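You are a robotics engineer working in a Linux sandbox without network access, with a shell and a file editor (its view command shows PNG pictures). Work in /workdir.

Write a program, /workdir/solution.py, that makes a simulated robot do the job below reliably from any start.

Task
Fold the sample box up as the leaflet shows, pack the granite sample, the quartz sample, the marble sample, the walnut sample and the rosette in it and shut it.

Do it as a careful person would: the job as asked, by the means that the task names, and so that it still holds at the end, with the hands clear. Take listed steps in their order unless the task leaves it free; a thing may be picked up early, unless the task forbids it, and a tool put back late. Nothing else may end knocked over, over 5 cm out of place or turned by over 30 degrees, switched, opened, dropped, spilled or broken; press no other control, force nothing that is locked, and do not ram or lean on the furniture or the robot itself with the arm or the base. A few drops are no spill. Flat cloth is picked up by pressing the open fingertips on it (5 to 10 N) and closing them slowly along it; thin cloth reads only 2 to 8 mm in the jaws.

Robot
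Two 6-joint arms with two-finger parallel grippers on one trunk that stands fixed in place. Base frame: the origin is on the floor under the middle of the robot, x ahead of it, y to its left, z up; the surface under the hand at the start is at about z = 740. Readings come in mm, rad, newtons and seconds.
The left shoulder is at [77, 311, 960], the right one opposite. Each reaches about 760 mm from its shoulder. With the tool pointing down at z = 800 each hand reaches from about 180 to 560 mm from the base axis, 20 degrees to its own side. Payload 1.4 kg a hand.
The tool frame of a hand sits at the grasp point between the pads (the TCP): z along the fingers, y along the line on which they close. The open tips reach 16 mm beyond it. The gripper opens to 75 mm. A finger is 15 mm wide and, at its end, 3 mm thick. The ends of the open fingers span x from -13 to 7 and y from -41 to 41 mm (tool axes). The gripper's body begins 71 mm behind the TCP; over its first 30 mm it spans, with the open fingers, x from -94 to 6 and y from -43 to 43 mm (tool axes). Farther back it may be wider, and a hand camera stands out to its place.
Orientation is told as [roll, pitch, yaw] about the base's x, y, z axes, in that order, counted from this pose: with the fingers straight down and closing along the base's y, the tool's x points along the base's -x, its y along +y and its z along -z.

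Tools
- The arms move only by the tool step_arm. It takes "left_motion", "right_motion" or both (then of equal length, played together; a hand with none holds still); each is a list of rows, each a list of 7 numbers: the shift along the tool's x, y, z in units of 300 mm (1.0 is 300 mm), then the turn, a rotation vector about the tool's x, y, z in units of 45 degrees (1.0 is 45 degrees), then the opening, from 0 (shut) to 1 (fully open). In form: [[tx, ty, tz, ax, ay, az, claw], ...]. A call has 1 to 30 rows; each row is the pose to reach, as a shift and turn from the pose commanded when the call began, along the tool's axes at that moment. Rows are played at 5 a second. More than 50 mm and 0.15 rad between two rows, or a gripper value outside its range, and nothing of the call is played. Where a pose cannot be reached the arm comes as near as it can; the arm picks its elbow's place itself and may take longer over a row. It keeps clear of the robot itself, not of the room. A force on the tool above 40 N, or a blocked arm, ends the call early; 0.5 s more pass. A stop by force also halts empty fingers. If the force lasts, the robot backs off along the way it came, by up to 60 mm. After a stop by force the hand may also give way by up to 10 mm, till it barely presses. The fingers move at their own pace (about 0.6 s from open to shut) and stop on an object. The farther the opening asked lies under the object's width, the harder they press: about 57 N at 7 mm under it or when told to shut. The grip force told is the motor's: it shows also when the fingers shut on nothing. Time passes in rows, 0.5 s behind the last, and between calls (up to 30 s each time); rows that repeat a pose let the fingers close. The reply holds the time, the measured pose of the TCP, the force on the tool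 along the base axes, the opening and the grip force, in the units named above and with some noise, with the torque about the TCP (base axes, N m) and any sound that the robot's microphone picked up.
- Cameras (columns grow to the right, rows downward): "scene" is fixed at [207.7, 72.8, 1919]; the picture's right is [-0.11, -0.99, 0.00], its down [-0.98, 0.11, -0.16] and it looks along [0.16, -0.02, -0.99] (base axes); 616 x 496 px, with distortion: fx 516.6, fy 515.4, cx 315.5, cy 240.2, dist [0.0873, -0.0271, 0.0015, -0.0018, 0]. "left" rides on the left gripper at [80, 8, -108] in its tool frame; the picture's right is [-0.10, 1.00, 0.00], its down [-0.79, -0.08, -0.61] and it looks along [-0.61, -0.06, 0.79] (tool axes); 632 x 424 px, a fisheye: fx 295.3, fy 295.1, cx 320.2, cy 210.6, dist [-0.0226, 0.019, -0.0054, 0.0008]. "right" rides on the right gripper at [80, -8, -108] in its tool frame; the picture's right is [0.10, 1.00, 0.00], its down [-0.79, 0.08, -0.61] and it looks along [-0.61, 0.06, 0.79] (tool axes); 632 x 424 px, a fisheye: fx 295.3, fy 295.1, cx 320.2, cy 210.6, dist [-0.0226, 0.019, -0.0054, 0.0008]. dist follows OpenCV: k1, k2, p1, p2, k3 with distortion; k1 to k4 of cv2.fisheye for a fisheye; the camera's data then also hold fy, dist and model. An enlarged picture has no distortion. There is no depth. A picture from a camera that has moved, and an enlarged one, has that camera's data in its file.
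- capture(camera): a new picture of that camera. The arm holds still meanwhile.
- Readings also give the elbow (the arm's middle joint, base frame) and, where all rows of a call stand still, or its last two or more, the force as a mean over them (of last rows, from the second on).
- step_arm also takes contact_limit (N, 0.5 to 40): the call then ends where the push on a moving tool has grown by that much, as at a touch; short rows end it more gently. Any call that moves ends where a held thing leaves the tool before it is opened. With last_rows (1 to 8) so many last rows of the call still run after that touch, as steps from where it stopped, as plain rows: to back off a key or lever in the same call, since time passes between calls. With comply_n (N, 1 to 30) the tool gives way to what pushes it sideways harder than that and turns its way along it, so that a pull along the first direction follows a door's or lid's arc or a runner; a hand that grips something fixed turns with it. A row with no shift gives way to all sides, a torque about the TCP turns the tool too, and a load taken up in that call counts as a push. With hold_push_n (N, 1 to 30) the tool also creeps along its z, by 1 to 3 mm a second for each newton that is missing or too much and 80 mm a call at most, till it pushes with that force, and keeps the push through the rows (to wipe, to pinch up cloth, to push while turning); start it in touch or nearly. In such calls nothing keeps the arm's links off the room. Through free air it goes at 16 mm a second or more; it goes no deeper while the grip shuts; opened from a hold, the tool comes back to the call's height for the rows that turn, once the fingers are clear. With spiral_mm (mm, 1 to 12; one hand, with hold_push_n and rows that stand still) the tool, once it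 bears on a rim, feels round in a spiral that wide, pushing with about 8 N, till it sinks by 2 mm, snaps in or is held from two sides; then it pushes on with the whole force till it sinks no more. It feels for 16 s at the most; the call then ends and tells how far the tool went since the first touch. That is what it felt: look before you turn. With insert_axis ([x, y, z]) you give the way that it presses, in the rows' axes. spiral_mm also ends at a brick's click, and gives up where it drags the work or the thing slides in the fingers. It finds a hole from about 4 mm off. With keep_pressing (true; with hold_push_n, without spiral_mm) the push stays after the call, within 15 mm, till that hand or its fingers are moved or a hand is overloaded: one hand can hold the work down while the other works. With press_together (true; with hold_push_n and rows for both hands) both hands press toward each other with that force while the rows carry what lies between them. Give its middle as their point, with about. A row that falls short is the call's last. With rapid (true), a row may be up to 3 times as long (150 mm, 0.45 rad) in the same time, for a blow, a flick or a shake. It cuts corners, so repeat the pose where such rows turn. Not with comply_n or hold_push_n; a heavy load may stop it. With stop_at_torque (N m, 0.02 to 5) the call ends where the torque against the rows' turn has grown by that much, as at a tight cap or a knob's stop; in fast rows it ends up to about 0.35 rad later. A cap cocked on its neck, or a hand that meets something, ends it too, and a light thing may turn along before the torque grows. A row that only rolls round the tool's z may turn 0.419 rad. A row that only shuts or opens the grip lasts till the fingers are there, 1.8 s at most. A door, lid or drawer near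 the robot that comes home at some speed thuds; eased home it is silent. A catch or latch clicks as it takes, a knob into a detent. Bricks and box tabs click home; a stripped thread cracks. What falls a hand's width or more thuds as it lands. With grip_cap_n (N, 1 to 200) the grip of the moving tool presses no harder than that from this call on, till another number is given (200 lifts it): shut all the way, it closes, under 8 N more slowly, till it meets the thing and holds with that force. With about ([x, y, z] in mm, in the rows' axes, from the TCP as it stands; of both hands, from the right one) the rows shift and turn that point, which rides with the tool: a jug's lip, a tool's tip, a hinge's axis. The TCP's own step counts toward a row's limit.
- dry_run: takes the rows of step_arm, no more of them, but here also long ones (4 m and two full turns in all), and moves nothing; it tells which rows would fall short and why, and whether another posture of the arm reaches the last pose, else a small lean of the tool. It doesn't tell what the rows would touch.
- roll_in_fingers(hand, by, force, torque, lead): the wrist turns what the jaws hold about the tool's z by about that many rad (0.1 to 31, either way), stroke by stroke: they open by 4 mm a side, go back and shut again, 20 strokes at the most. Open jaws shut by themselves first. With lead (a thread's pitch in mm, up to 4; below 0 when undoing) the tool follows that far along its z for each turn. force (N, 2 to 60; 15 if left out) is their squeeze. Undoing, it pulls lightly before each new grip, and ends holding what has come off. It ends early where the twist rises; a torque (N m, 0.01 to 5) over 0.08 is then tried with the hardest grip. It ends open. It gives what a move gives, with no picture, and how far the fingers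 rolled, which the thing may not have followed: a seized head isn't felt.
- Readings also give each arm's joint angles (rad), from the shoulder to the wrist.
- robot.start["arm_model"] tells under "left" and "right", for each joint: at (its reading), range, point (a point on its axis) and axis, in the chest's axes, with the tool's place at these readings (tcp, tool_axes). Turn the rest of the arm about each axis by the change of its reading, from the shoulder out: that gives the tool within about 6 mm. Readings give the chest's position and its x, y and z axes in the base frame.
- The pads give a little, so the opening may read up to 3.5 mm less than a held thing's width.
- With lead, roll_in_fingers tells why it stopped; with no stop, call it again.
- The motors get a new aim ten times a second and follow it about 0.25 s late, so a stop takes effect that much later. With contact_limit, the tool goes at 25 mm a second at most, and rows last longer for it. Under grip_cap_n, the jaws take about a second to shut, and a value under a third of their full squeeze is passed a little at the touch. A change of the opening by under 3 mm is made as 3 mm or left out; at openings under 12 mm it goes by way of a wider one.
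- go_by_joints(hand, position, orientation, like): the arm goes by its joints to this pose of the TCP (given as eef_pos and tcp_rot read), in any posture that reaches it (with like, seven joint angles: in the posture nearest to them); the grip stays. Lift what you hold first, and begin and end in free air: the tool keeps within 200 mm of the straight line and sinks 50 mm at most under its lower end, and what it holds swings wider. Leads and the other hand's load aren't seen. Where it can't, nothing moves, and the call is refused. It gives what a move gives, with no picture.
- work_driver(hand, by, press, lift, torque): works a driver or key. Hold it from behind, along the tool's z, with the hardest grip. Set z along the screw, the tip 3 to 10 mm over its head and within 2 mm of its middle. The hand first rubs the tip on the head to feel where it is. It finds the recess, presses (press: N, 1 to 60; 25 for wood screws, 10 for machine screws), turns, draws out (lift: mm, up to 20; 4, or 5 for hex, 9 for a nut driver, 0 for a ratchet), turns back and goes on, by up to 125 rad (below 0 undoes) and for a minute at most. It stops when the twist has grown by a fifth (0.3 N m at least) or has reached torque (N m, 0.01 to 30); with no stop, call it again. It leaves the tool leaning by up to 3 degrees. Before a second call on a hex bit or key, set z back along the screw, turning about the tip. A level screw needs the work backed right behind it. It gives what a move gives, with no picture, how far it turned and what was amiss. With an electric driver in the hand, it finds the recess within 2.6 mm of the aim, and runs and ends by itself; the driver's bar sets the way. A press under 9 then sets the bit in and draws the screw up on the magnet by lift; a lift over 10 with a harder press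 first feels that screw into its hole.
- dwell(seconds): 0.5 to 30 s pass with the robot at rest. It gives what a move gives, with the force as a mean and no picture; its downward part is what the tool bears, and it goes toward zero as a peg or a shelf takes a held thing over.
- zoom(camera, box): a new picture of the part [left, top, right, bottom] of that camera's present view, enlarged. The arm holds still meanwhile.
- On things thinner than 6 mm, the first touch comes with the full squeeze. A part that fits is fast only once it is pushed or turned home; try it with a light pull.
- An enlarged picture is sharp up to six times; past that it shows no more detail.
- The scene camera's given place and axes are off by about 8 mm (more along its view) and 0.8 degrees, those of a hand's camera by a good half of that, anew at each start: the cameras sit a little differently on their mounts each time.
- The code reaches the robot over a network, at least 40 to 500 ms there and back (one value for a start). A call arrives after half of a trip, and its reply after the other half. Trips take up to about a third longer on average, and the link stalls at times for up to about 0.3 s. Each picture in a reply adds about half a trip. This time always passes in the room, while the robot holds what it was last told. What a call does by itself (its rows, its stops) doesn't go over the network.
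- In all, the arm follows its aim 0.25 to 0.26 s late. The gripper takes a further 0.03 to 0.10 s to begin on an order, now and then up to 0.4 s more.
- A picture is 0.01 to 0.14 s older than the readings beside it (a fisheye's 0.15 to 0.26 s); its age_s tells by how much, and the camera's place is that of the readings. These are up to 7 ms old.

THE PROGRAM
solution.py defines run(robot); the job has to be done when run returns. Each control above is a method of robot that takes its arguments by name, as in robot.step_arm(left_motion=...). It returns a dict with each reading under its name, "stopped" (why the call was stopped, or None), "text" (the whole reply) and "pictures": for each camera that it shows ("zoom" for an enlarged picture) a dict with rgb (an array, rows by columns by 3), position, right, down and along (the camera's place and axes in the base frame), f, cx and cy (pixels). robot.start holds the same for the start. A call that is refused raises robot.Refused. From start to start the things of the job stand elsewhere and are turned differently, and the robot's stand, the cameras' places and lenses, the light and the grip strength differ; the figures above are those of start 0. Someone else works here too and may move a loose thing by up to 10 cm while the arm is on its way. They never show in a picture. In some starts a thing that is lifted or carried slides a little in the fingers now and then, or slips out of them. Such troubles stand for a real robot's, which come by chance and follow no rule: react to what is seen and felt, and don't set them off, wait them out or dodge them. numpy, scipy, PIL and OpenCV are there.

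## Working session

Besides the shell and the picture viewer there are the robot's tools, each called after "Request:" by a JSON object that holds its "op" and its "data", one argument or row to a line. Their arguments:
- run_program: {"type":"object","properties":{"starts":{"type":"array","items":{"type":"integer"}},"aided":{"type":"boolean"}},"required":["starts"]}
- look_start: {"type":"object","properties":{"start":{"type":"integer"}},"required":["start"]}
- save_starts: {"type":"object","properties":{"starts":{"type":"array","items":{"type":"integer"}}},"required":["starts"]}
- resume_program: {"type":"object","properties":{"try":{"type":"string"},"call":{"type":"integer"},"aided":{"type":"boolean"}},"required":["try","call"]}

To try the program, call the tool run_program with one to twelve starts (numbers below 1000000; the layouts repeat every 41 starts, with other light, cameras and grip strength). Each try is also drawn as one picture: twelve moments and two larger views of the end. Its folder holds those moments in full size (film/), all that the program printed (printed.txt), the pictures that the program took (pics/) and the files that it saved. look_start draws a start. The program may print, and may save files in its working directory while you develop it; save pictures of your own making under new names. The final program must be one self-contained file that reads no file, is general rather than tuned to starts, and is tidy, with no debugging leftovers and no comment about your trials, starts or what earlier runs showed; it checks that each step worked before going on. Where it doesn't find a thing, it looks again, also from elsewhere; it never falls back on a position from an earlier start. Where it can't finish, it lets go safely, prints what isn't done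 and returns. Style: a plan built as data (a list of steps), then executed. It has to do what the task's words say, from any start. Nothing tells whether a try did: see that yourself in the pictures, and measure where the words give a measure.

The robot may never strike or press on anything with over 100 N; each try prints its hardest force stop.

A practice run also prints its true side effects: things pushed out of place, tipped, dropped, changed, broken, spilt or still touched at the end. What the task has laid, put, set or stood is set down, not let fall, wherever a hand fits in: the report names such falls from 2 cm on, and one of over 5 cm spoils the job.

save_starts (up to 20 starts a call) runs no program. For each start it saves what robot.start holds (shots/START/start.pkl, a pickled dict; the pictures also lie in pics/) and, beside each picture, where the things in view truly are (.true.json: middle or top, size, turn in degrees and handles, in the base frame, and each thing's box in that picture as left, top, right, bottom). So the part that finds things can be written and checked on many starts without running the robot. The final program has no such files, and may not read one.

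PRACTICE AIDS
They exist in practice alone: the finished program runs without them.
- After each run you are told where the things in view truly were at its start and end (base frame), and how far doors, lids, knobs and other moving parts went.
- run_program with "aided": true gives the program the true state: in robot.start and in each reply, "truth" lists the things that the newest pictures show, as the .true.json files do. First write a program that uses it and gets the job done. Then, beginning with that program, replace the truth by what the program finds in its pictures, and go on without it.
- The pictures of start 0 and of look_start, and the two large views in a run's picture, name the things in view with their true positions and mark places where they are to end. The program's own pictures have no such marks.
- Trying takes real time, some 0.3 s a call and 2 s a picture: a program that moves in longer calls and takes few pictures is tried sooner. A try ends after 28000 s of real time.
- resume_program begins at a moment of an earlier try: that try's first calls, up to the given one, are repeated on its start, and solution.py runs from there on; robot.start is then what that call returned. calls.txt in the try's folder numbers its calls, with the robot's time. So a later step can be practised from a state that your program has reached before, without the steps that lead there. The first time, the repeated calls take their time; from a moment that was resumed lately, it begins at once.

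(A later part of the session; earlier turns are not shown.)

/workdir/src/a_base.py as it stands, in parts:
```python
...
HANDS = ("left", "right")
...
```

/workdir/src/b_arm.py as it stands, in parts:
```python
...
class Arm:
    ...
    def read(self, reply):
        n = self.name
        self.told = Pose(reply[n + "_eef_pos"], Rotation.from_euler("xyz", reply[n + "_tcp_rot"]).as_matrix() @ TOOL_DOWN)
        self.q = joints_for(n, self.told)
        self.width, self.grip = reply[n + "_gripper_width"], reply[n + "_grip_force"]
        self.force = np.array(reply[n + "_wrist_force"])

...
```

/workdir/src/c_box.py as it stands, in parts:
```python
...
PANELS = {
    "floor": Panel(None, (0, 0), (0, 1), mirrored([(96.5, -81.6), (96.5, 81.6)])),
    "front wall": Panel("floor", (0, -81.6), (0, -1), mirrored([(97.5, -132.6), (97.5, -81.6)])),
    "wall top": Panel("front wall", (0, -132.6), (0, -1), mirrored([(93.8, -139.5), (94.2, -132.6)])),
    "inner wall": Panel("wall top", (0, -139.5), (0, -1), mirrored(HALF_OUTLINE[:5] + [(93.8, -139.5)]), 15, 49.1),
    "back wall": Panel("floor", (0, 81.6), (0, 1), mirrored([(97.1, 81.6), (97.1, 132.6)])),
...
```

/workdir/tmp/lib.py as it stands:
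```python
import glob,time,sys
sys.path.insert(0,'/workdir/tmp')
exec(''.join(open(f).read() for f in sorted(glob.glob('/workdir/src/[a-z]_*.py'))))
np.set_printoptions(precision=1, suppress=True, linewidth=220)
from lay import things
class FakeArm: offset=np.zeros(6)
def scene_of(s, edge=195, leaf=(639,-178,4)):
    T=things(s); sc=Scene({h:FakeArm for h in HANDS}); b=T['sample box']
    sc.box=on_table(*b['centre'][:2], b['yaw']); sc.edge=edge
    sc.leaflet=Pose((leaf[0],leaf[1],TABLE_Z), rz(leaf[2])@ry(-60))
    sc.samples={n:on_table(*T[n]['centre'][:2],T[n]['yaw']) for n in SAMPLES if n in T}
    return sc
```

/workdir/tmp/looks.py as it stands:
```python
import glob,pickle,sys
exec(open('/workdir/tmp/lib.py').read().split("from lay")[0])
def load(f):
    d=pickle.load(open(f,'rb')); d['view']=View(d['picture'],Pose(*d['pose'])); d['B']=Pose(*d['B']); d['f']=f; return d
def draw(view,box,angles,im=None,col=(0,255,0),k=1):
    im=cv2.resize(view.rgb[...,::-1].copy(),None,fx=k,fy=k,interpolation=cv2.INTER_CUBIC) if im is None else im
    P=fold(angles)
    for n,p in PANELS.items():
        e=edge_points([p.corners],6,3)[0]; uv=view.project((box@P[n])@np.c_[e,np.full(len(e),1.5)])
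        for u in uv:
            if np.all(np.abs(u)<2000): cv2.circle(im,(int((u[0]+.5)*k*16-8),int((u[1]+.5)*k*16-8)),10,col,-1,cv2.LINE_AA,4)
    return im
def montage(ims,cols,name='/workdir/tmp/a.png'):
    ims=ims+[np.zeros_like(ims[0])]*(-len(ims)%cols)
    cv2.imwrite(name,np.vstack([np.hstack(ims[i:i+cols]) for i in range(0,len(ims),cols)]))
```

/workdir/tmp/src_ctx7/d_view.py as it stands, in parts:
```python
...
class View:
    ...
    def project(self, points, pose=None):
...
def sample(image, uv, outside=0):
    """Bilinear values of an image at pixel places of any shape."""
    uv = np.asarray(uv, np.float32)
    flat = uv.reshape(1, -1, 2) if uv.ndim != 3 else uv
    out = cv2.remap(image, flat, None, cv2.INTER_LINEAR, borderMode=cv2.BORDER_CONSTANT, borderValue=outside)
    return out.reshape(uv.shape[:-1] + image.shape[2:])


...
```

Request:
{"op": "run_program", "data": {
  "starts": [43,49,59,60,61,79],
  "aided": true
}}

```text
start 43: the program ran to its end; ended at 73 s after 59 calls; force stops 0; side effects: none; picture: runs/098_start43/film.png
truly, at the start (base frame, mm): sample box middle [510.0, -197.0, 741.0], turned 176.0 degrees; granite sample middle [393.0, 96.0, 750.0], turned -98.0 degrees; sample box inside top [509.0, -199.0, 743.0], turned 176.0 degrees; quartz sample middle [525.0, 65.0, 750.0], turned 88.0 degrees; marble sample middle [514.0, 279.0, 750.0], turned -26.0 degrees; walnut sample middle [402.0, 227.0, 749.0], turned 169.0 degrees; rosette middle [464.0, 150.0, 750.0], turned 1.0 degrees; sample box right front ear middle [395.0, -82.0, 741.0], turned to -0.0 degrees (shut 90.0, open 0.0); sample box right side middle [388.0, -189.0, 741.0], turned to 0.0 degrees (shut 90.0, open 0.0); sample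 box right back ear middle [381.0, -296.0, 741.0], turned to 0.0 degrees (shut 90.0, open 0.0); sample box front wall middle [517.0, -90.0, 741.0], turned to -0.0 degrees (shut 90.0, open 0.0); sample box wall top middle [518.0, -61.0, 741.0], turned to -0.0 degrees (shut 90.0, open 0.0); sample box inner wall middle [520.0, -33.0, 741.0], turned to -0.0 degrees (shut 90.0, open 0.0); sample box back wall middle [503.0, -304.0, 741.0], turned to -0.0 degrees (shut 90.0, open 0.0); sample box right lid wing middle [384.0, -402.0, 741.0], turned to 0.0 degrees (shut 90.0, open 0.0); sample box left front ear middle [638.0, -98.0, 741.0], turned to -0.0 degrees (shut 90.0, open 0.0)
truly, at the end (base frame, mm): sample box middle [510.0, -197.0, 741.0], turned 176.0 degrees; granite sample middle [393.0, 96.0, 750.0], turned -98.0 degrees; sample box inside top [509.0, -199.0, 743.0], turned 176.0 degrees; quartz sample middle [525.0, 65.0, 750.0], turned 88.0 degrees; marble sample middle [514.0, 279.0, 750.0], turned -26.0 degrees; walnut sample middle [402.0, 227.0, 749.0], turned 169.0 degrees; rosette middle [464.0, 150.0, 750.0], turned 1.0 degrees; sample box right lid wing middle [384.0, -402.0, 741.0], turned to 0.0 degrees (shut 90.0, open 0.0); sample box right back ear middle [381.0, -296.0, 741.0], turned to 0.0 degrees (shut 90.0, open 0.0); sample box lid flap middle [490.0, -503.0, 741.0], turned to 0.0 degrees (shut 90.0, open 0.0); sample box lid middle [496.0, -406.0, 741.0], turned to 0.0 degrees (shut 90.0, open 0.0); sample box back wall middle [503.0, -304.0, 741.0], turned to -0.0 degrees (shut 90.0, open 0.0); sample box right side middle [388.0, -189.0, 741.0], turned to 0.0 degrees (shut 90.0, open 0.0); sample box left lid wing middle [607.0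, -416.0, 741.0], turned to 0.0 degrees (shut 90.0, open 0.0)
truly, parts that move: sample box right front ear turns from 90 (shut) to 0 (open) degrees: -0 at the start, -0 to -0 on the way, -0 at the end; sample box right side turns from 90 (shut) to 0 (open) degrees: 0 at the start, 0 to 0 on the way, 0 at the end; sample box right back ear turns from 90 (shut) to 0 (open) degrees: 0 at the start, 0 to 0 on the way, 0 at the end; sample box front wall turns from 90 (shut) to 0 (open) degrees: -0 at the start, -0 to -0 on the way, -0 at the end; sample box wall top turns from 90 (shut) to 0 (open) degrees: -0 at the start, -0 to -0 on the way, -0 at the end; sample box inner wall turns from 90 (shut) to 0 (open) degrees: -0 at the start, -0 to -0 on the way, -0 at the end; sample box back wall turns from 90 (shut) to 0 (open) degrees: -0 at the start, -0 to -0 on the way, -0 at the end; sample box right lid wing turns from 90 (shut) to 0 (open) degrees: 0 at the start, 0 to 0 on the way, 0 at the end
cal 14 [2.2 2.1 2.1 2.4 3.4 2.3 4.3 2.1 1.3 2.5 1.6 2.1 3.1 3.5] [ 511.5 -199.8  740.1] 176.11553432654162 [array([-0.5, -0.2, -0.4, -0.8, -1.1, -2.2]), array([-0.1, -0.3, -0.2, -0.4,  0.3, -1.9])]
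[state 59 t=73] calibrated

start 49: the program ran to its end; ended at 76 s after 47 calls; force stops 0; side effects: none; picture: runs/098_start49/film.png
truly, at the start (base frame, mm): sample box middle [458.0, -267.0, 741.0], turned 34.0 degrees; granite sample middle [680.0, 74.0, 750.0], turned -76.0 degrees; sample box inside top [457.0, -265.0, 743.0], turned 34.0 degrees; quartz sample middle [584.0, 332.0, 750.0], turned -178.0 degrees; marble sample middle [521.0, 247.0, 750.0], turned -135.0 degrees; walnut sample middle [548.0, 152.0, 749.0], turned 41.0 degrees; rosette middle [664.0, 215.0, 750.0], turned 138.0 degrees; sample box lid middle [342.0, -92.0, 741.0], turned to -0.0 degrees (shut 90.0, open 0.0); sample box lid flap middle [288.0, -11.0, 741.0], turned to 0.0 degrees (shut 90.0, open 0.0); sample box left lid wing middle [247.0, -151.0, 741.0], turned to 0.0 degrees (shut 90.0, open 0.0); sample box back wall middle [398.0, -177.0, 741.0], turned to -0.0 degrees (shut 90.0, open 0.0); sample box right lid wing middle [433.0, -28.0, 741.0], turned to 0.0 degrees (shut 90.0, open 0.0); sample box left back ear middle [297.0, -245.0, 741.0], turned to 0.0 degrees (shut 90.0, open 0.0); sample box right back ear middle [500.0, -110.0, 741.0], turned to 0.0 degrees (shut 90.0, open 0.0); sample box left side middle [356.0, -334.0, 741.0], turned to 0.0 degrees (shut 90.0, open 0.0); sample box right side middle [559.0, -199.0, 741.0], turned to -0.0 degrees (shut 90.0, open 0.0)
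truly, at the end (base frame, mm): sample box middle [458.0, -267.0, 741.0], turned 34.0 degrees; granite sample middle [680.0, 74.0, 750.0], turned -76.0 degrees; sample box inside top [457.0, -265.0, 743.0], turned 34.0 degrees; quartz sample middle [584.0, 332.0, 750.0], turned -178.0 degrees; marble sample middle [521.0, 247.0, 750.0], turned -135.0 degrees; walnut sample middle [548.0, 152.0, 749.0], turned 41.0 degrees; rosette middle [664.0, 215.0, 750.0], turned 138.0 degrees; sample box left front ear middle [415.0, -424.0, 741.0], turned to -0.0 degrees (shut 90.0, open 0.0); sample box left side middle [356.0, -334.0, 741.0], turned to 0.0 degrees (shut 90.0, open 0.0); sample box left back ear middle [297.0, -245.0, 741.0], turned to 0.0 degrees (shut 90.0, open 0.0); sample box front wall middle [517.0, -356.0, 741.0], turned to -0.0 degrees (shut 90.0, open 0.0); sample box wall top middle [533.0, -380.0, 741.0], turned to -0.0 degrees (shut 90.0, open 0.0); sample box inner wall middle [548.0, -404.0, 741.0], turned to -0.0 degrees (shut 90.0, open 0.0); sample box left lid wing middle [247.0, -151.0, 741.0], turned to 0.0 degrees (shut 90.0, open 0.0); sample box back wall middle [398.0, -177.0, 741.0], turned to -0.0 degrees (shut 90.0, open 0.0)
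truly, parts that move: sample box lid turns from 90 (shut) to 0 (open) degrees: -0 at the start, -0 to -0 on the way, -0 at the end; sample box lid flap turns from 90 (shut) to 0 (open) degrees: 0 at the start, 0 to 0 on the way, 0 at the end; sample box left lid wing turns from 90 (shut) to 0 (open) degrees: 0 at the start, 0 to 0 on the way, 0 at the end; sample box back wall turns from 90 (shut) to 0 (open) degrees: -0 at the start, -0 to -0 on the way, -0 at the end; sample box right lid wing turns from 90 (shut) to 0 (open) degrees: 0 at the start, 0 to 0 on the way, 0 at the end; sample box left back ear turns from 90 (shut) to 0 (open) degrees: 0 at the start, 0 to 0 on the way, 0 at the end; sample box right back ear turns from 90 (shut) to 0 (open) degrees: 0 at the start, 0 to 0 on the way, 0 at the end; sample box left side turns from 90 (shut) to 0 (open) degrees: 0 at the start, 0 to 0 on the way, 0 at the end
cal 10 [2.1 2.  2.4 2.3 1.7 2.8 1.8 1.8 5.  2.8] [ 452.3 -263.7  740. ] 33.68172322622638 [array([ 1. ,  0. ,  0. ,  2.6, -0.1, -0.8]), array([ 0.2, -0.5,  0.5,  0.4, -0.9, -0.7])]
[state 47 t=76] calibrated

start 59: the program ran to its end; ended at 75 s after 59 calls; force stops 0; side effects: none; picture: runs/098_start59/film.png
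truly, at the start (base frame, mm): sample box middle [499.0, -53.0, 742.0], turned 179.0 degrees; granite sample middle [313.0, 83.0, 750.0], turned -51.0 degrees; sample box inside top [499.0, -54.0, 743.0], turned 179.0 degrees; quartz sample middle [679.0, 190.0, 750.0], turned 63.0 degrees; marble sample middle [461.0, 176.0, 750.0], turned 135.0 degrees; walnut sample middle [347.0, 202.0, 749.0], turned 5.0 degrees; rosette middle [499.0, 283.0, 750.0], turned -90.0 degrees; sample box right side middle [376.0, -50.0, 742.0], turned to -0.0 degrees (shut 90.0, open 0.0); sample box right front ear middle [379.0, 58.0, 742.0], turned to -0.0 degrees (shut 90.0, open 0.0); sample box right back ear middle [374.0, -156.0, 742.0], turned to 0.0 degrees (shut 90.0, open 0.0); sample box inner wall middle [503.0, 112.0, 741.0], turned to 0.0 degrees (shut 90.0, open 0.0); sample box wall top middle [502.0, 83.0, 742.0], turned to 0.0 degrees (shut 90.0, open 0.0); sample box front wall middle [501.0, 55.0, 742.0], turned to -0.0 degrees (shut 90.0, open 0.0); sample box right lid wing middle [382.0, -262.0, 741.0], turned to 0.0 degrees (shut 90.0, open 0.0); sample box back wall middle [496.0, -160.0, 742.0], turned to -0.0 degrees (shut 90.0, open 0.0); sample box lid middle [493.0, -262.0, 741.0], turned to 0.0 degrees (shut 90.0, open 0.0)
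truly, at the end (base frame, mm): sample box middle [499.0, -53.0, 742.0], turned 179.0 degrees; granite sample middle [313.0, 83.0, 750.0], turned -51.0 degrees; sample box inside top [499.0, -54.0, 743.0], turned 179.0 degrees; quartz sample middle [679.0, 190.0, 750.0], turned 63.0 degrees; marble sample middle [461.0, 176.0, 750.0], turned 135.0 degrees; walnut sample middle [347.0, 202.0, 749.0], turned 5.0 degrees; rosette middle [499.0, 283.0, 750.0], turned -90.0 degrees; sample box right lid wing middle [382.0, -262.0, 741.0], turned to 0.0 degrees (shut 90.0, open 0.0); sample box lid flap middle [491.0, -359.0, 741.0], turned to 0.0 degrees (shut 90.0, open 0.0); sample box lid middle [493.0, -262.0, 741.0], turned to 0.0 degrees (shut 90.0, open 0.0); sample box right back ear middle [374.0, -156.0, 742.0], turned to 0.0 degrees (shut 90.0, open 0.0)
truly, parts that move: sample box right side turns from 90 (shut) to 0 (open) degrees: -0 at the start, -0 to -0 on the way, -0 at the end; sample box right front ear turns from 90 (shut) to 0 (open) degrees: -0 at the start, -0 to -0 on the way, -0 at the end; sample box right back ear turns from 90 (shut) to 0 (open) degrees: 0 at the start, 0 to 0 on the way, 0 at the end; sample box inner wall turns from 90 (shut) to 0 (open) degrees: 0 at the start, 0 to 0 on the way, 0 at the end; sample box wall top turns from 90 (shut) to 0 (open) degrees: 0 at the start, 0 to 0 on the way, 0 at the end; sample box front wall turns from 90 (shut) to 0 (open) degrees: -0 at the start, -0 to -0 on the way, -0 at the end; sample box right lid wing turns from 90 (shut) to 0 (open) degrees: 0 at the start, 0 to 0 on the way, 0 at the end; sample box back wall turns from 90 (shut) to 0 (open) degrees: -0 at the start, -0 to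 -0 on the way, -0 at the end
cal 14 [3.9 4.3 3.  2.9 5.  3.1 3.9 1.9 3.7 5.3 1.3 3.  4.5 4.4] [497.1 -43.7 740. ] 179.3802225018463 [array([ 1.6, -0.1,  0.1,  2. ,  1.1,  2.6]), array([ 0.1, -0.3, -0. , -0.4, -1.8,  1.3])]
[state 59 t=75] calibrated

start 60: the program ran to its end; ended at 68 s after 44 calls; force stops 0; side effects: none; picture: runs/098_start60/film.png
truly, at the start (base frame, mm): sample box middle [347.0, -330.0, 741.0], turned 153.0 degrees; granite sample middle [423.0, 189.0, 750.0], turned -116.0 degrees; sample box inside top [346.0, -332.0, 743.0], turned 153.0 degrees; quartz sample middle [366.0, -33.0, 750.0], turned -141.0 degrees; marble sample middle [363.0, 86.0, 750.0], turned 58.0 degrees; walnut sample middle [243.0, 105.0, 749.0], turned 69.0 degrees; rosette middle [211.0, -1.0, 750.0], turned -175.0 degrees; sample box front wall middle [396.0, -235.0, 741.0], turned to -0.0 degrees (shut 90.0, open 0.0); sample box right side middle [238.0, -274.0, 741.0], turned to 0.0 degrees (shut 90.0, open 0.0); sample box wall top middle [409.0, -209.0, 741.0], turned to -0.0 degrees (shut 90.0, open 0.0); sample box back wall middle [298.0, -425.0, 741.0], turned to -0.0 degrees (shut 90.0, open 0.0); sample box left side middle [455.0, -386.0, 741.0], turned to 0.0 degrees (shut 90.0, open 0.0); sample box right front ear middle [287.0, -179.0, 741.0], turned to -0.0 degrees (shut 90.0, open 0.0); sample box inner wall middle [422.0, -184.0, 741.0], turned to -0.0 degrees (shut 90.0, open 0.0); sample box right back ear middle [189.0, -369.0, 741.0], turned to 0.0 degrees (shut 90.0, open 0.0); sample box left front ear middle [504.0, -290.0, 741.0], turned to -0.0 degrees (shut 90.0, open 0.0)
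truly, at the end (base frame, mm): sample box middle [347.0, -330.0, 741.0], turned 153.0 degrees; granite sample middle [423.0, 189.0, 750.0], turned -116.0 degrees; sample box inside top [346.0, -332.0, 743.0], turned 153.0 degrees; quartz sample middle [366.0, -33.0, 750.0], turned -141.0 degrees; marble sample middle [363.0, 86.0, 750.0], turned 58.0 degrees; walnut sample middle [243.0, 105.0, 749.0], turned 69.0 degrees; rosette middle [211.0, -1.0, 750.0], turned -175.0 degrees; sample box lid middle [251.0, -516.0, 741.0], turned to 0.0 degrees (shut 90.0, open 0.0); sample box back wall middle [298.0, -425.0, 741.0], turned to -0.0 degrees (shut 90.0, open 0.0); sample box right lid wing middle [150.0, -468.0, 741.0], turned to 0.0 degrees (shut 90.0, open 0.0); sample box lid flap middle [206.0, -603.0, 741.0], turned to 0.0 degrees (shut 90.0, open 0.0); sample box right back ear middle [189.0, -369.0, 741.0], turned to 0.0 degrees (shut 90.0, open 0.0); sample box left lid wing middle [349.0, -570.0, 741.0], turned to 0.0 degrees (shut 90.0, open 0.0); sample box left back ear middle [406.0, -481.0, 741.0], turned to 0.0 degrees (shut 90.0, open 0.0); sample box right side middle [238.0, -274.0, 741.0], turned to 0.0 degrees (shut 90.0, open 0.0); sample box left side middle [455.0, -386.0, 741.0], turned to 0.0 degrees (shut 90.0, open 0.0)
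truly, parts that move: sample box front wall turns from 90 (shut) to 0 (open) degrees: -0 at the start, -0 to -0 on the way, -0 at the end; sample box right side turns from 90 (shut) to 0 (open) degrees: 0 at the start, 0 to 0 on the way, 0 at the end; sample box wall top turns from 90 (shut) to 0 (open) degrees: -0 at the start, -0 to -0 on the way, -0 at the end; sample box back wall turns from 90 (shut) to 0 (open) degrees: -0 at the start, -0 to -0 on the way, -0 at the end; sample box left side turns from 90 (shut) to 0 (open) degrees: 0 at the start, 0 to 0 on the way, 0 at the end; sample box right front ear turns from 90 (shut) to 0 (open) degrees: -0 at the start, -0 to -0 on the way, -0 at the end; sample box inner wall turns from 90 (shut) to 0 (open) degrees: -0 at the start, -0 to -0 on the way, -0 at the end; sample box right back ear turns from 90 (shut) to 0 (open) degrees: 0 at the start, 0 to 0 on the way, 0 at the end
cal 9 [2.  1.8 2.3 2.6 2.2 2.3 3.2 3.3 3.2] [ 349.9 -333.4  740.1] 151.86027674308448 [array([-0.7, -0.4, -0.3, -2.2, -0.2,  1.4]), array([-1.2, -0.7,  0.4, -1.5, -1. , -0. ])]
[state 44 t=68] calibrated

start 61: the program ran to its end; ended at 60 s after 44 calls; force stops 0; side effects: none; picture: runs/098_start61/film.png
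truly, at the start (base frame, mm): sample box middle [286.0, -107.0, 741.0], turned 172.0 degrees; granite sample middle [475.0, 129.0, 750.0], turned -13.0 degrees; sample box inside top [286.0, -109.0, 743.0], turned 172.0 degrees; quartz sample middle [295.0, 166.0, 750.0], turned -98.0 degrees; marble sample middle [356.0, 245.0, 750.0], turned -117.0 degrees; walnut sample middle [204.0, 168.0, 749.0], turned 145.0 degrees; rosette middle [237.0, 291.0, 750.0], turned -150.0 degrees; sample box front wall middle [301.0, -1.0, 741.0], turned to -0.0 degrees (shut 90.0, open 0.0); sample box wall top middle [305.0, 27.0, 741.0], turned to -0.0 degrees (shut 90.0, open 0.0); sample box inner wall middle [309.0, 56.0, 741.0], turned to -0.0 degrees (shut 90.0, open 0.0); sample box right front ear middle [180.0, 16.0, 741.0], turned to -0.0 degrees (shut 90.0, open 0.0); sample box right side middle [165.0, -91.0, 741.0], turned to 0.0 degrees (shut 90.0, open 0.0); sample box left front ear middle [422.0, -17.0, 741.0], turned to -0.0 degrees (shut 90.0, open 0.0); sample box left side middle [407.0, -124.0, 741.0], turned to 0.0 degrees (shut 90.0, open 0.0); sample box back wall middle [272.0, -214.0, 741.0], turned to -0.0 degrees (shut 90.0, open 0.0); sample box right back ear middle [151.0, -197.0, 741.0], turned to 0.0 degrees (shut 90.0, open 0.0)
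truly, at the end (base frame, mm): sample box middle [286.0, -107.0, 741.0], turned 172.0 degrees; granite sample middle [475.0, 129.0, 750.0], turned -13.0 degrees; sample box inside top [286.0, -109.0, 743.0], turned 172.0 degrees; quartz sample middle [295.0, 166.0, 750.0], turned -98.0 degrees; marble sample middle [356.0, 245.0, 750.0], turned -117.0 degrees; walnut sample middle [204.0, 168.0, 749.0], turned 145.0 degrees; rosette middle [237.0, 291.0, 750.0], turned -150.0 degrees; sample box lid flap middle [245.0, -411.0, 741.0], turned to 0.0 degrees (shut 90.0, open 0.0); sample box lid middle [258.0, -315.0, 741.0], turned to -0.0 degrees (shut 90.0, open 0.0); sample box left lid wing middle [368.0, -333.0, 741.0], turned to 0.0 degrees (shut 90.0, open 0.0); sample box right lid wing middle [147.0, -303.0, 741.0], turned to 0.0 degrees (shut 90.0, open 0.0); sample box back wall middle [272.0, -214.0, 741.0], turned to -0.0 degrees (shut 90.0, open 0.0); sample box left back ear middle [393.0, -230.0, 741.0], turned to 0.0 degrees (shut 90.0, open 0.0); sample box right back ear middle [151.0, -197.0, 741.0], turned to 0.0 degrees (shut 90.0, open 0.0); sample box left side middle [407.0, -124.0, 741.0], turned to 0.0 degrees (shut 90.0, open 0.0); sample box right side middle [165.0, -91.0, 741.0], turned to 0.0 degrees (shut 90.0, open 0.0)
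truly, parts that move: sample box front wall turns from 90 (shut) to 0 (open) degrees: -0 at the start, -0 to -0 on the way, -0 at the end; sample box wall top turns from 90 (shut) to 0 (open) degrees: -0 at the start, -0 to -0 on the way, -0 at the end; sample box inner wall turns from 90 (shut) to 0 (open) degrees: -0 at the start, -0 to -0 on the way, -0 at the end; sample box right front ear turns from 90 (shut) to 0 (open) degrees: -0 at the start, -0 to -0 on the way, -0 at the end; sample box right side turns from 90 (shut) to 0 (open) degrees: 0 at the start, 0 to 0 on the way, 0 at the end; sample box left front ear turns from 90 (shut) to 0 (open) degrees: -0 at the start, -0 to -0 on the way, -0 at the end; sample box left side turns from 90 (shut) to 0 (open) degrees: 0 at the start, 0 to 0 on the way, 0 at the end; sample box back wall turns from 90 (shut) to 0 (open) degrees: -0 at the start, -0 to -0 on the way, -0 at the end
cal 9 [3.3 2.8 3.3 2.2 2.7 2.  1.9 1.9 2.8] [ 282.1 -107.8  740. ] 172.3396843391857 [array([-0. ,  0.3, -0.2,  0.8, -1. , -1.2]), array([ 0.3, -0.1, -0.1,  0.8,  1. , -1.9])]
[state 44 t=60] calibrated

start 79: the program ran to its end; ended at 70 s after 59 calls; force stops 0; side effects: none; picture: runs/098_start79/film.png
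truly, at the start (base frame, mm): sample box middle [499.0, -128.0, 741.0], turned 170.0 degrees; granite sample middle [527.0, 274.0, 750.0], turned 164.0 degrees; sample box inside top [499.0, -130.0, 743.0], turned 170.0 degrees; quartz sample middle [629.0, 127.0, 750.0], turned 37.0 degrees; marble sample middle [526.0, 96.0, 750.0], turned 88.0 degrees; walnut sample middle [409.0, 179.0, 749.0], turned 102.0 degrees; rosette middle [388.0, 62.0, 750.0], turned 117.0 degrees; sample box right side middle [379.0, -107.0, 741.0], turned to 0.0 degrees (shut 90.0, open 0.0); sample box right front ear middle [397.0, -2.0, 741.0], turned to -0.0 degrees (shut 90.0, open 0.0); sample box right back ear middle [361.0, -213.0, 741.0], turned to 0.0 degrees (shut 90.0, open 0.0); sample box front wall middle [517.0, -23.0, 741.0], turned to -0.0 degrees (shut 90.0, open 0.0); sample box back wall middle [481.0, -234.0, 741.0], turned to -0.0 degrees (shut 90.0, open 0.0); sample box inner wall middle [527.0, 34.0, 741.0], turned to -0.0 degrees (shut 90.0, open 0.0); sample box right lid wing middle [353.0, -319.0, 741.0], turned to 0.0 degrees (shut 90.0, open 0.0); sample box wall top middle [522.0, 6.0, 741.0], turned to -0.0 degrees (shut 90.0, open 0.0); sample box lid middle [463.0, -335.0, 741.0], turned to 0.0 degrees (shut 90.0, open 0.0)
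truly, at the end (base frame, mm): sample box middle [499.0, -128.0, 741.0], turned 170.0 degrees; granite sample middle [527.0, 274.0, 750.0], turned 164.0 degrees; sample box inside top [499.0, -130.0, 743.0], turned 170.0 degrees; quartz sample middle [629.0, 127.0, 750.0], turned 37.0 degrees; marble sample middle [526.0, 96.0, 750.0], turned 88.0 degrees; walnut sample middle [409.0, 179.0, 749.0], turned 102.0 degrees; rosette middle [388.0, 62.0, 750.0], turned 117.0 degrees; sample box right lid wing middle [353.0, -319.0, 741.0], turned to 0.0 degrees (shut 90.0, open 0.0); sample box lid flap middle [447.0, -431.0, 741.0], turned to 0.0 degrees (shut 90.0, open 0.0); sample box lid middle [463.0, -335.0, 741.0], turned to 0.0 degrees (shut 90.0, open 0.0); sample box right back ear middle [361.0, -213.0, 741.0], turned to 0.0 degrees (shut 90.0, open 0.0); sample box back wall middle [481.0, -234.0, 741.0], turned to -0.0 degrees (shut 90.0, open 0.0); sample box left lid wing middle [573.0, -357.0, 741.0], turned to 0.0 degrees (shut 90.0, open 0.0)
truly, parts that move: sample box right side turns from 90 (shut) to 0 (open) degrees: 0 at the start, 0 to 0 on the way, 0 at the end; sample box right front ear turns from 90 (shut) to 0 (open) degrees: -0 at the start, -0 to -0 on the way, -0 at the end; sample box right back ear turns from 90 (shut) to 0 (open) degrees: 0 at the start, 0 to 0 on the way, 0 at the end; sample box front wall turns from 90 (shut) to 0 (open) degrees: -0 at the start, -0 to -0 on the way, -0 at the end; sample box back wall turns from 90 (shut) to 0 (open) degrees: -0 at the start, -0 to -0 on the way, -0 at the end; sample box inner wall turns from 90 (shut) to 0 (open) degrees: -0 at the start, -0 to -0 on the way, -0 at the end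; sample box right lid wing turns from 90 (shut) to 0 (open) degrees: 0 at the start, 0 to 0 on the way, 0 at the end; sample box wall top turns from 90 (shut) to 0 (open) degrees: -0 at the start, -0 to -0 on the way, -0 at the end
cal 14 [3.  3.7 5.6 1.9 4.7 3.6 2.1 2.7 5.1 4.5 1.5 2.  5.4 4.5] [ 505.1 -122.7  740. ] 170.45219010759092 [array([ 0.8, -0.2,  0. , -0.6,  0.5,  3.5]), array([ 0.2, -0.5, -0.3, -1. ,  0.1,  3.9])]
[state 59 t=70] calibrated
```

```bash
cd /workdir; ls -lt --time-style=full-iso runs | head -8
```

```text
total 404
drwxr-xr-x 4 agent agent 4096 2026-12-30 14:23:58.121818222 +0000 098_start79
drwxr-xr-x 4 agent agent 4096 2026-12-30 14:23:50.329817849 +0000 098_start61
drwxr-xr-x 4 agent agent 4096 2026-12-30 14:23:45.609817624 +0000 098_start59
drwxr-xr-x 4 agent agent 4096 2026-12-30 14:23:44.817817586 +0000 098_start43
drwxr-xr-x 4 agent agent 4096 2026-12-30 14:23:39.089817312 +0000 098_start49
drwxr-xr-x 4 agent agent 4096 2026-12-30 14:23:36.625817194 +0000 098_start60
drwxr-xr-x 4 agent agent 4096 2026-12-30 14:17:56.385800929 +0000 097_start39
```

```bash
cd /workdir && cat > tmp/m5.py <<'EOF'
exec(open('/workdir/tmp/looks.py').read())
ims=[]
for s in (43,49,59,60,61,79):
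    L=[load(f) for f in sorted(glob.glob('/workdir/runs/098_start%d/look_*.pkl'%s))]
    ims+=[cv2.resize(draw(d['view'],d['B'],{}),None,fx=.66,fy=.66,interpolation=cv2.INTER_AREA) for d in L if d['note']=='survey']
montage(ims,4)
EOF
python3 tmp/m5.py; cat tmp/m3.py
```

```text
exec(open('/workdir/tmp/looks.py').read())
# median picture darkness for the gripper at full opening and shut, both hands
import collections
acc=collections.defaultdict(list)
for f in sorted(glob.glob('/workdir/runs/0[5-9]*_start39/look_*.pkl')):
    d=pickle.load(open(f,'rb')); w=d['width']
    k=(d['hand'],'open' if w>73 else 'shut' if w<3 else None)
    if k[1] and len(acc[k])<40: acc[k].append(np.array(d['picture']['rgb']).max(2)); last=d; acc[k,'d']=d
def hand_shapes(gap):
    finger=[(6,0,16),(-6,0,16),(6,3,16),(-6,3,16),(6,8,-12),(-34,8,-12),(-57,0,-35),(6,0,-35)]
    root=[(6,0,-12),(6,8,-12),(-34,8,-12),(-57,0,-35),(-98,0,-52),(-98,25,-55),(6,25,-55),(6,0,-71),(6,25,-71),(-98,25,-71)]
    shapes=[(np.array(p)+(0,gap/2,0))*(1,s,1) for p in (finger,root) for s in (1,-1)]
    return shapes+[np.array(list(product((-94,8),(-52,52),(-71,-105))),float)]
ims=[]
for k in [(h,o) for h in HANDS for o in ('open','shut')]:
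    im=cv2.cvtColor(np.percentile(acc[k],85,axis=0).astype(np.uint8),cv2.COLOR_GRAY2BGR); d=acc[k,'d']; v=View(d['picture'],Pose(*d['pose']))
    T=Pose(*d['tools'][k[0]][:2])
    for sh in hand_shapes(d['width']):
        pts=np.concatenate([np.linspace(a,b,6) for a in sh for b in sh]); uv=v.project(T@pts); uv=uv[uv[:,0]>-500]
        cv2.polylines(im,[cv2.convexHull(np.int32(uv))],True,(0,255,0),1)
    ims.append(im); print(k,len(acc[k]),(T.inv()@v.pose).p)
montage(ims,2)
```

View /workdir/tmp/a.png

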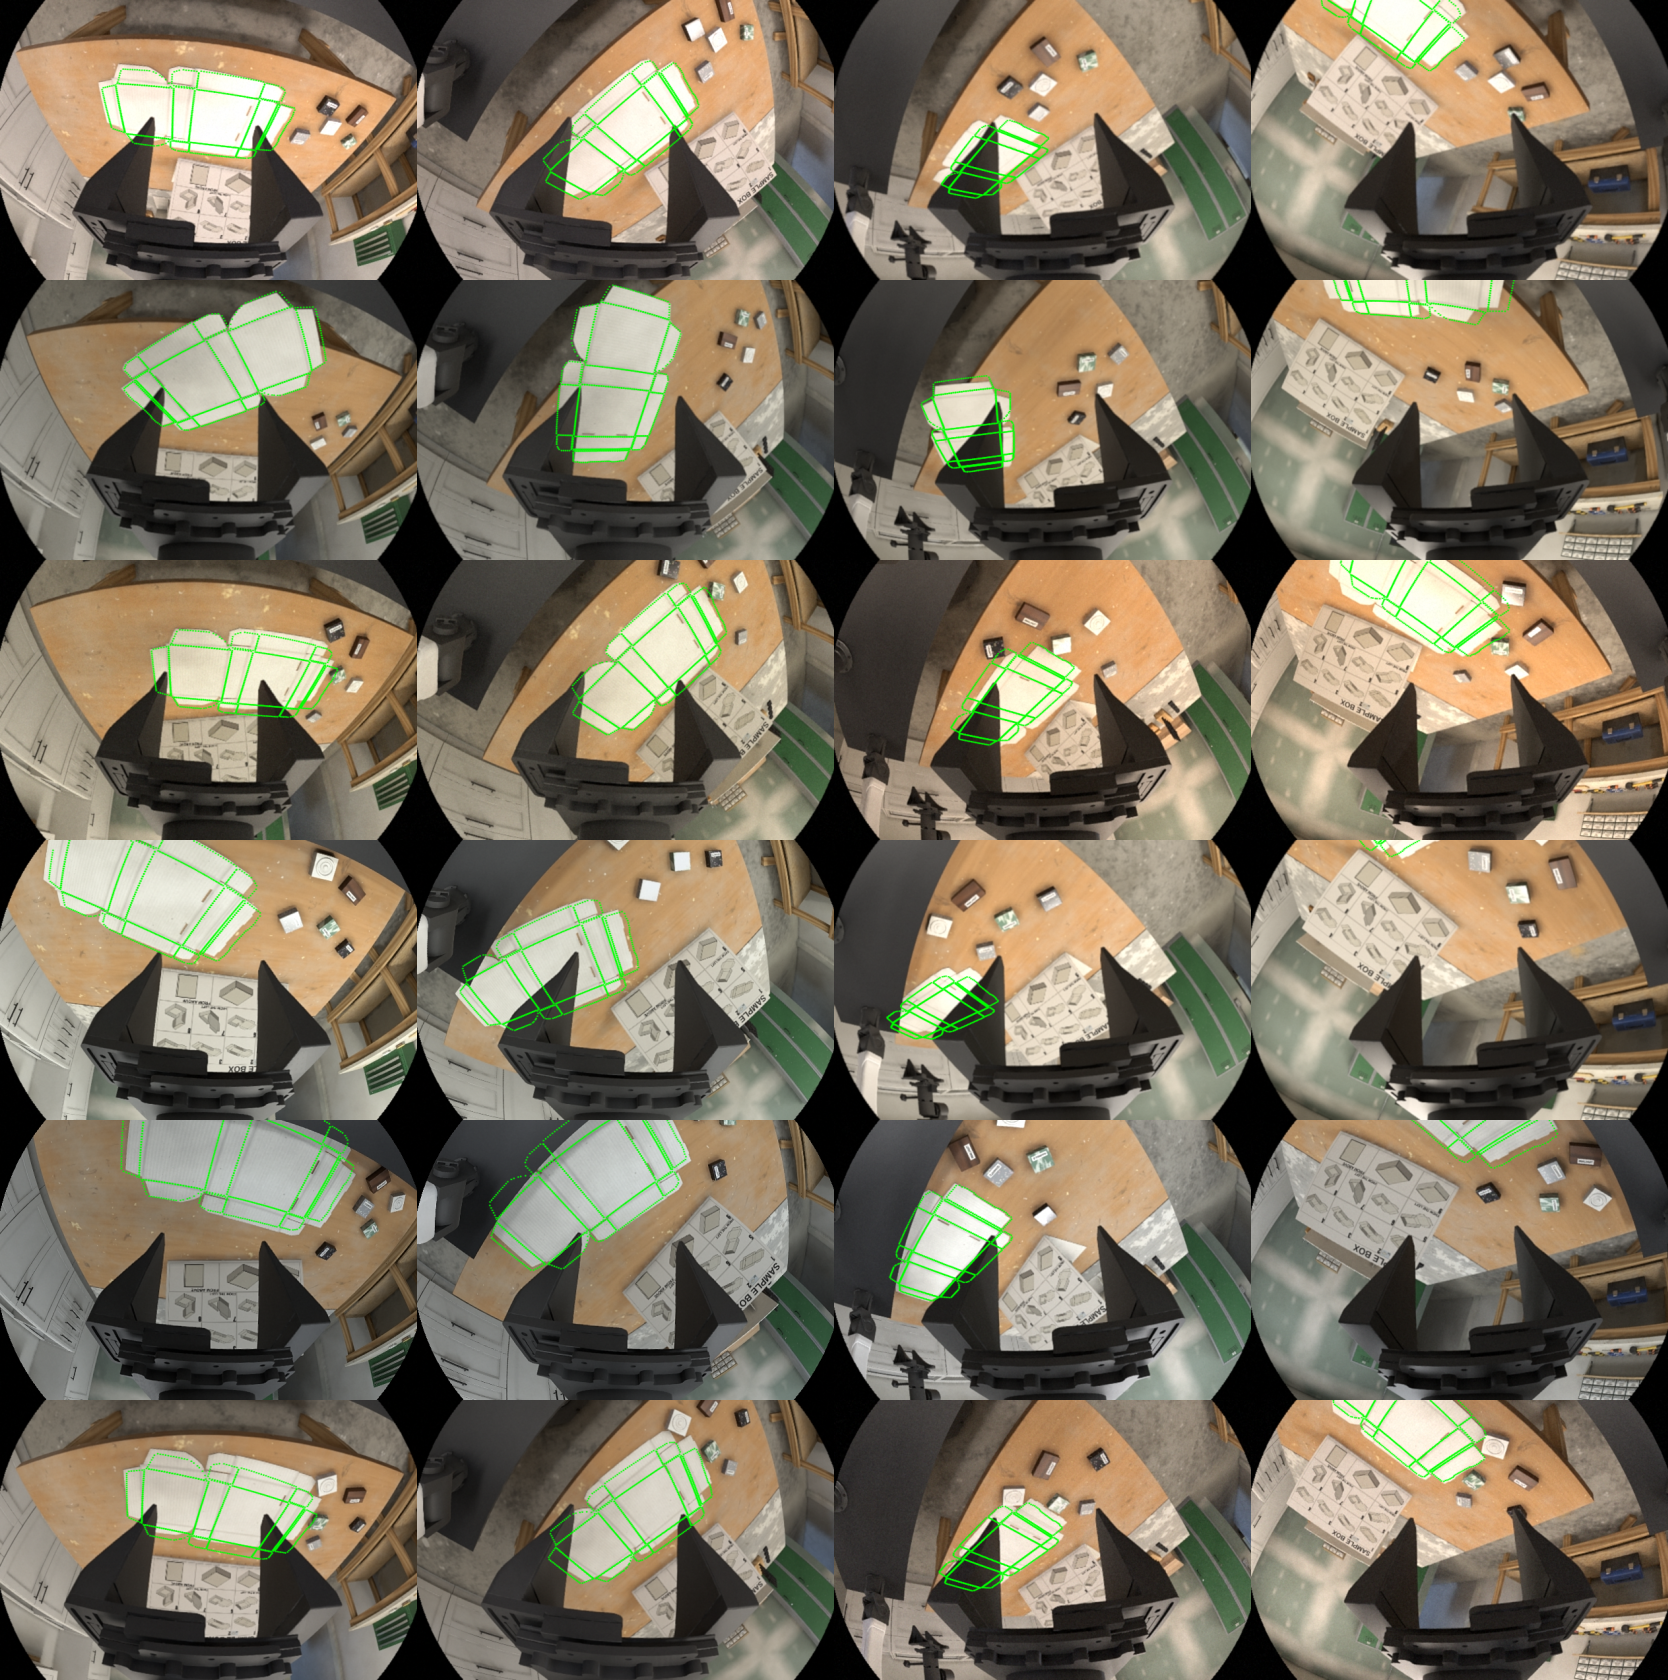

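```bash
cd /workdir && cat > tmp/m6.py <<'EOF'
exec(open('/workdir/tmp/looks.py').read())
def tablecol(rgb):
    r,g,b=cv2.GaussianBlur(rgb,(0,0),1.5).reshape(-1,3)[::7].astype(float).T+1
    ok=(b<0.74*r)&(g<0.9*r)&(r>0.4*np.percentile(r,90))&(r<250)
    return ok.mean(),np.median(b[ok]/r[ok]),np.median(g[ok]/r[ok]),np.median(r[ok])
for s in range(0,41,2):
    st=pickle.load(open('/workdir/shots/%d/start.pkl'%s,'rb'))
    print(s,*['%s %.2f b%.2f g%.2f r%.0f |'%((h[0],)+tablecol(np.asarray(st['pictures'][h]['rgb']))) for h in HANDS])
for s in (43,49,59,60,61,79):
    L=[load(f) for f in sorted(glob.glob('/workdir/runs/098_start%d/look_*.pkl'%s))]
    o=[]
    for d in L[0:1]+L[2:3]+L[5:6]+L[-1:]:
        v=d['view']; t=tablecol(v.rgb); c=np.median(sample(v.rgb,v.project(d['B']@PANELS['floor'].points[-60:])),0)
        o.append('%s T b%.2f g%.2f r%.0f C b%.2f g%.2f r%.0f |'%(d['hand'][0],*t[1:],c[2]/c[0],c[1]/c[0],c[0]))
    print(s,*o)
EOF
python3 tmp/m6.py; sed -n 1,110p src/f_room.py
```

```text
0 l 0.35 b0.50 g0.74 r159 | r 0.28 b0.54 g0.77 r167 |
2 l 0.35 b0.55 g0.78 r179 | r 0.30 b0.54 g0.77 r179 |
4 l 0.39 b0.50 g0.75 r162 | r 0.36 b0.52 g0.75 r185 |
6 l 0.36 b0.52 g0.76 r185 | r 0.29 b0.56 g0.79 r178 |
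8 l 0.26 b0.59 g0.83 r149 | r 0.29 b0.53 g0.78 r159 |
10 l 0.25 b0.55 g0.78 r172 | r 0.28 b0.59 g0.80 r168 |
12 l 0.44 b0.50 g0.74 r205 | r 0.31 b0.55 g0.79 r217 |
14 l 0.30 b0.50 g0.77 r149 | r 0.37 b0.53 g0.78 r166 |
16 l 0.38 b0.61 g0.81 r212 | r 0.32 b0.59 g0.80 r203 |
18 l 0.00 b0.66 g0.90 r98 | r 0.34 b0.53 g0.76 r182 |
20 l 0.38 b0.51 g0.76 r180 | r 0.32 b0.53 g0.78 r167 |
22 l 0.28 b0.55 g0.83 r167 | r 0.32 b0.53 g0.77 r167 |
24 l 0.33 b0.53 g0.77 r174 | r 0.30 b0.59 g0.84 r166 |
26 l 0.38 b0.51 g0.77 r179 | r 0.30 b0.52 g0.77 r156 |
28 l 0.32 b0.55 g0.79 r170 | r 0.32 b0.59 g0.82 r151 |
30 l 0.43 b0.50 g0.74 r172 | r 0.39 b0.54 g0.77 r195 |
32 l 0.40 b0.51 g0.76 r195 | r 0.33 b0.59 g0.81 r174 |
34 l 0.45 b0.50 g0.77 r192 | r 0.32 b0.53 g0.79 r219 |
36 l 0.42 b0.53 g0.76 r177 | r 0.38 b0.52 g0.75 r186 |
38 l 0.23 b0.54 g0.79 r132 | r 0.28 b0.56 g0.80 r169 |
40 l 0.37 b0.57 g0.77 r170 | r 0.26 b0.60 g0.80 r167 |
43 r T b0.56 g0.77 r213 C b0.97 g1.00 r255 | l T b0.53 g0.76 r207 C b0.78 g0.88 r60 | l T b0.53 g0.76 r201 C b0.93 g0.99 r254 | r T b0.54 g0.76 r201 C b0.87 g0.93 r241 |
49 r T b0.58 g0.81 r157 C b0.91 g0.98 r208 | l T b0.52 g0.77 r184 C b0.75 g0.90 r44 | l T b0.55 g0.78 r157 C b0.87 g0.96 r216 | r T b0.58 g0.80 r182 C b0.91 g0.98 r196 |
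59 r T b0.54 g0.79 r181 C b0.87 g0.97 r244 | l T b0.51 g0.74 r208 C b0.83 g0.95 r253 | l T b0.51 g0.75 r200 C b0.77 g0.90 r240 | r T b0.54 g0.78 r163 C b0.83 g0.95 r192 |
60 r T b0.59 g0.82 r193 C b0.94 g1.00 r231 | l T b0.54 g0.77 r220 C b0.89 g0.97 r254 | l T b0.53 g0.77 r205 C b0.88 g0.96 r232 | r T b0.58 g0.81 r175 C b0.92 g0.99 r212 |
61 r T b0.64 g0.84 r139 C b1.01 g1.02 r175 | l T b0.61 g0.81 r198 C b0.97 g1.00 r231 | l T b0.60 g0.80 r154 C b0.97 g0.99 r176 | r T b0.62 g0.83 r167 C b1.00 g1.02 r177 |
79 r T b0.57 g0.79 r173 C b0.92 g0.97 r229 | l T b0.53 g0.75 r191 C b0.76 g0.88 r63 | l T b0.54 g0.76 r168 C b0.87 g0.94 r220 | r T b0.57 g0.79 r162 C b0.90 g0.96 r192 |


# -------------------------------------------------------------------- room
# Room is counted in mm; a degree that a joint has left counts as two.

HAND_BALLS = np.array([(-44, 0, -105, 48), (85, 0, -120, 26), (40, 0, -112, 26), (-15, 0, -35, 24), (-62, 0, -52, 32),
                       (-85, 52, -70, 22), (-85, -52, -70, 22), (-5, 48, -62, 22), (-5, -48, -62, 22)], float)
BALL_RADII = np.r_[HAND_BALLS[:, 3], 44, 46, 53, 40, 45, 68]
CHEST = vec(-60, -410, 845), vec(172, 410, 918)
LEAFLET = vec(0, -210, -150), vec(297, 210, 0)    # in its own frame: x up the board, z out of its face
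SAMPLE_RADIUS = 40.0
TIGHT, ROOMY = 3.0, 25.0
HOME = vec(400, -30, 225)                         # where both hands reach the box best: x, y, yaw


def balls(hand, q):
    """The middles of balls that cover the hand and the forearm."""
    points, axes = joint_axes(hand, q)
    elbow, wrist, knuckle = (points[..., i, :] for i in (2, 3, 4))
    links = [knuckle - 56 * axes[..., 4, :], knuckle, wrist + (knuckle - wrist) / 6] + [wrist + k * (elbow - wrist) for k in (0.33, 0.6, 0.9)]
    return np.concatenate([tool_at(hand, q).spread(HAND_BALLS[:, :3]), np.stack(links, -2)], -2)


def outside(points, low, high):
    d = np.maximum(low - points, points - high)
    return norm(np.maximum(d, 0)) + np.minimum(d.max(-1), 0)


def apart(a, b):
    """The gap between two arms' balls."""
    return (norm(a[..., :, None, :] - b[..., None, :, :]) - BALL_RADII[:, None] - BALL_RADII).min((-1, -2))


def off_hand(points, gap):
    """How far points, given in the tool's frame, lie from the hand."""
    x, y, z = points[..., 0], np.abs(points[..., 1]), points[..., 2]
    flare, thick = np.interp(z, (-52, -35, 16), (-98, -57, -6)), np.interp(z, (-55, -12, 16), (25, 8, 3))
    finger = np.max([x - 6, 0.7 * (flare - x), z - 16, -71 - z, gap / 2 - y, y - gap / 2 - thick], 0)
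    wrist = np.maximum(np.hypot(x + 44, y) - 40, np.abs(z + 160) - 60)
    return np.min([finger, wrist, outside(points, vec(-94, -43, -101), vec(6, 43, -71)),
                   outside(points, vec(0, -32, -130), vec(102, 32, -92))], 0)


class Choice:
    """The kinds of one stroke, with the room that each has among the panels at these sets of angles."""

    def __init__(self, strokes, *states):
        self.strokes, self.first = strokes, strokes[0]
        keys = [s.keys() for s in strokes]
        self.poses = Pose.stack([Pose.stack([k.pose for k in way]) for way in keys])
        self.pushes = np.array([[k.wrench(k.pose) for k in way] for way in keys]).reshape(len(keys), -1, 2, 3)
        self.gaps = np.array([[k.gap or 0.0 for k in way] for way in keys])
        self.cost = np.array([s.cost for s in strokes])
        card = {}
        for touches in {s.touches for s in strokes}:
            points = np.concatenate([np.zeros((0, 3))] + [card_points(angles, touches) for angles in states])
            card[touches] = np.r_[points[points[:, 2] > 6], [(0, 0, -999)]]
        camera = self.poses.spread(np.array([(102, y, -92) for y in (-32, 32)]))[..., 2].min((1, 2))
        self.clear = np.minimum(2 * camera - 10, [10 + 3 * off_hand(self.poses[i].inv().spread(card[s.touches]), self.gaps[i, :, None]).min()
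                                                  for i, s in enumerate(strokes)])


class Act:
    """A stroke of one hand and what the other hand does meanwhile."""

    def __init__(self, angles, main, *helping):
        moved = {**angles, **main[0].moves}
        self.choices = [Choice(main, angles)] + [Choice(strokes, angles, moved) for strokes in helping]


class Cast:
    """A hand for an act, and which kind of each of its strokes to take."""

    def __init__(self, score=-99.0, room=-99.0, hand=None, picks=()):
        self.score, self.room, self.hand, self.picks = score, room, hand, picks


class Scene:
    """What is known of the table and the things on it."""

    def __init__(self, arms):
        self.arms = arms
        self.edge = self.leaflet = self.box = None
        self.angles = dict.fromkeys(PANELS, 0.0)
        self.samples, self.packed = {}, {}    # poses on the table, and in the frame of the box

    def off_furniture(self, points):
        return np.minimum(outside(points, *CHEST), outside(self.leaflet.inv() @ points, *LEAFLET))

    def off_samples(self, points, without=()):
        """The level distance from the samples on the table, for points that are low enough to meet them."""
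        gaps = [norm(points[..., :2] - place.p[:2]) - SAMPLE_RADIUS for name, place in self.samples.items() if name not in without]
        return np.where(points[..., 2] < TABLE_Z + 35, np.min(gaps + [np.full(points.shape[:-1], 999.0)], 0), 999.0)

    def box_room(self, boxes):
        points = boxes.spread(card_points(self.angles)[::3])
        return np.minimum(np.min([self.off_furniture(points), self.off_samples(points), points[..., 0] - 125], (0, -1)),
                          boxes.p[..., 0] - self.edge - 45)

    def aims(self, hand, poses, pushes):
        """The joint angles that are commanded for the tool to exert these wrenches at these poses."""
        q = joints_for(hand, poses)
        return q - self.arms[hand].offset + GIVE * joint_torques(hand, q, pushes.reshape(q.shape))

    def swept(self, choice, hand, box, picks):
        """The arm's balls at each key, both where it is and where it aims."""
        poses = box @ choice.poses[picks]
        return balls(hand, np.stack([joints_for(hand, poses), self.aims(hand, poses, choice.pushes[picks] @ box.R.T)], -2))

    def arm_room(self, hand, q):
```

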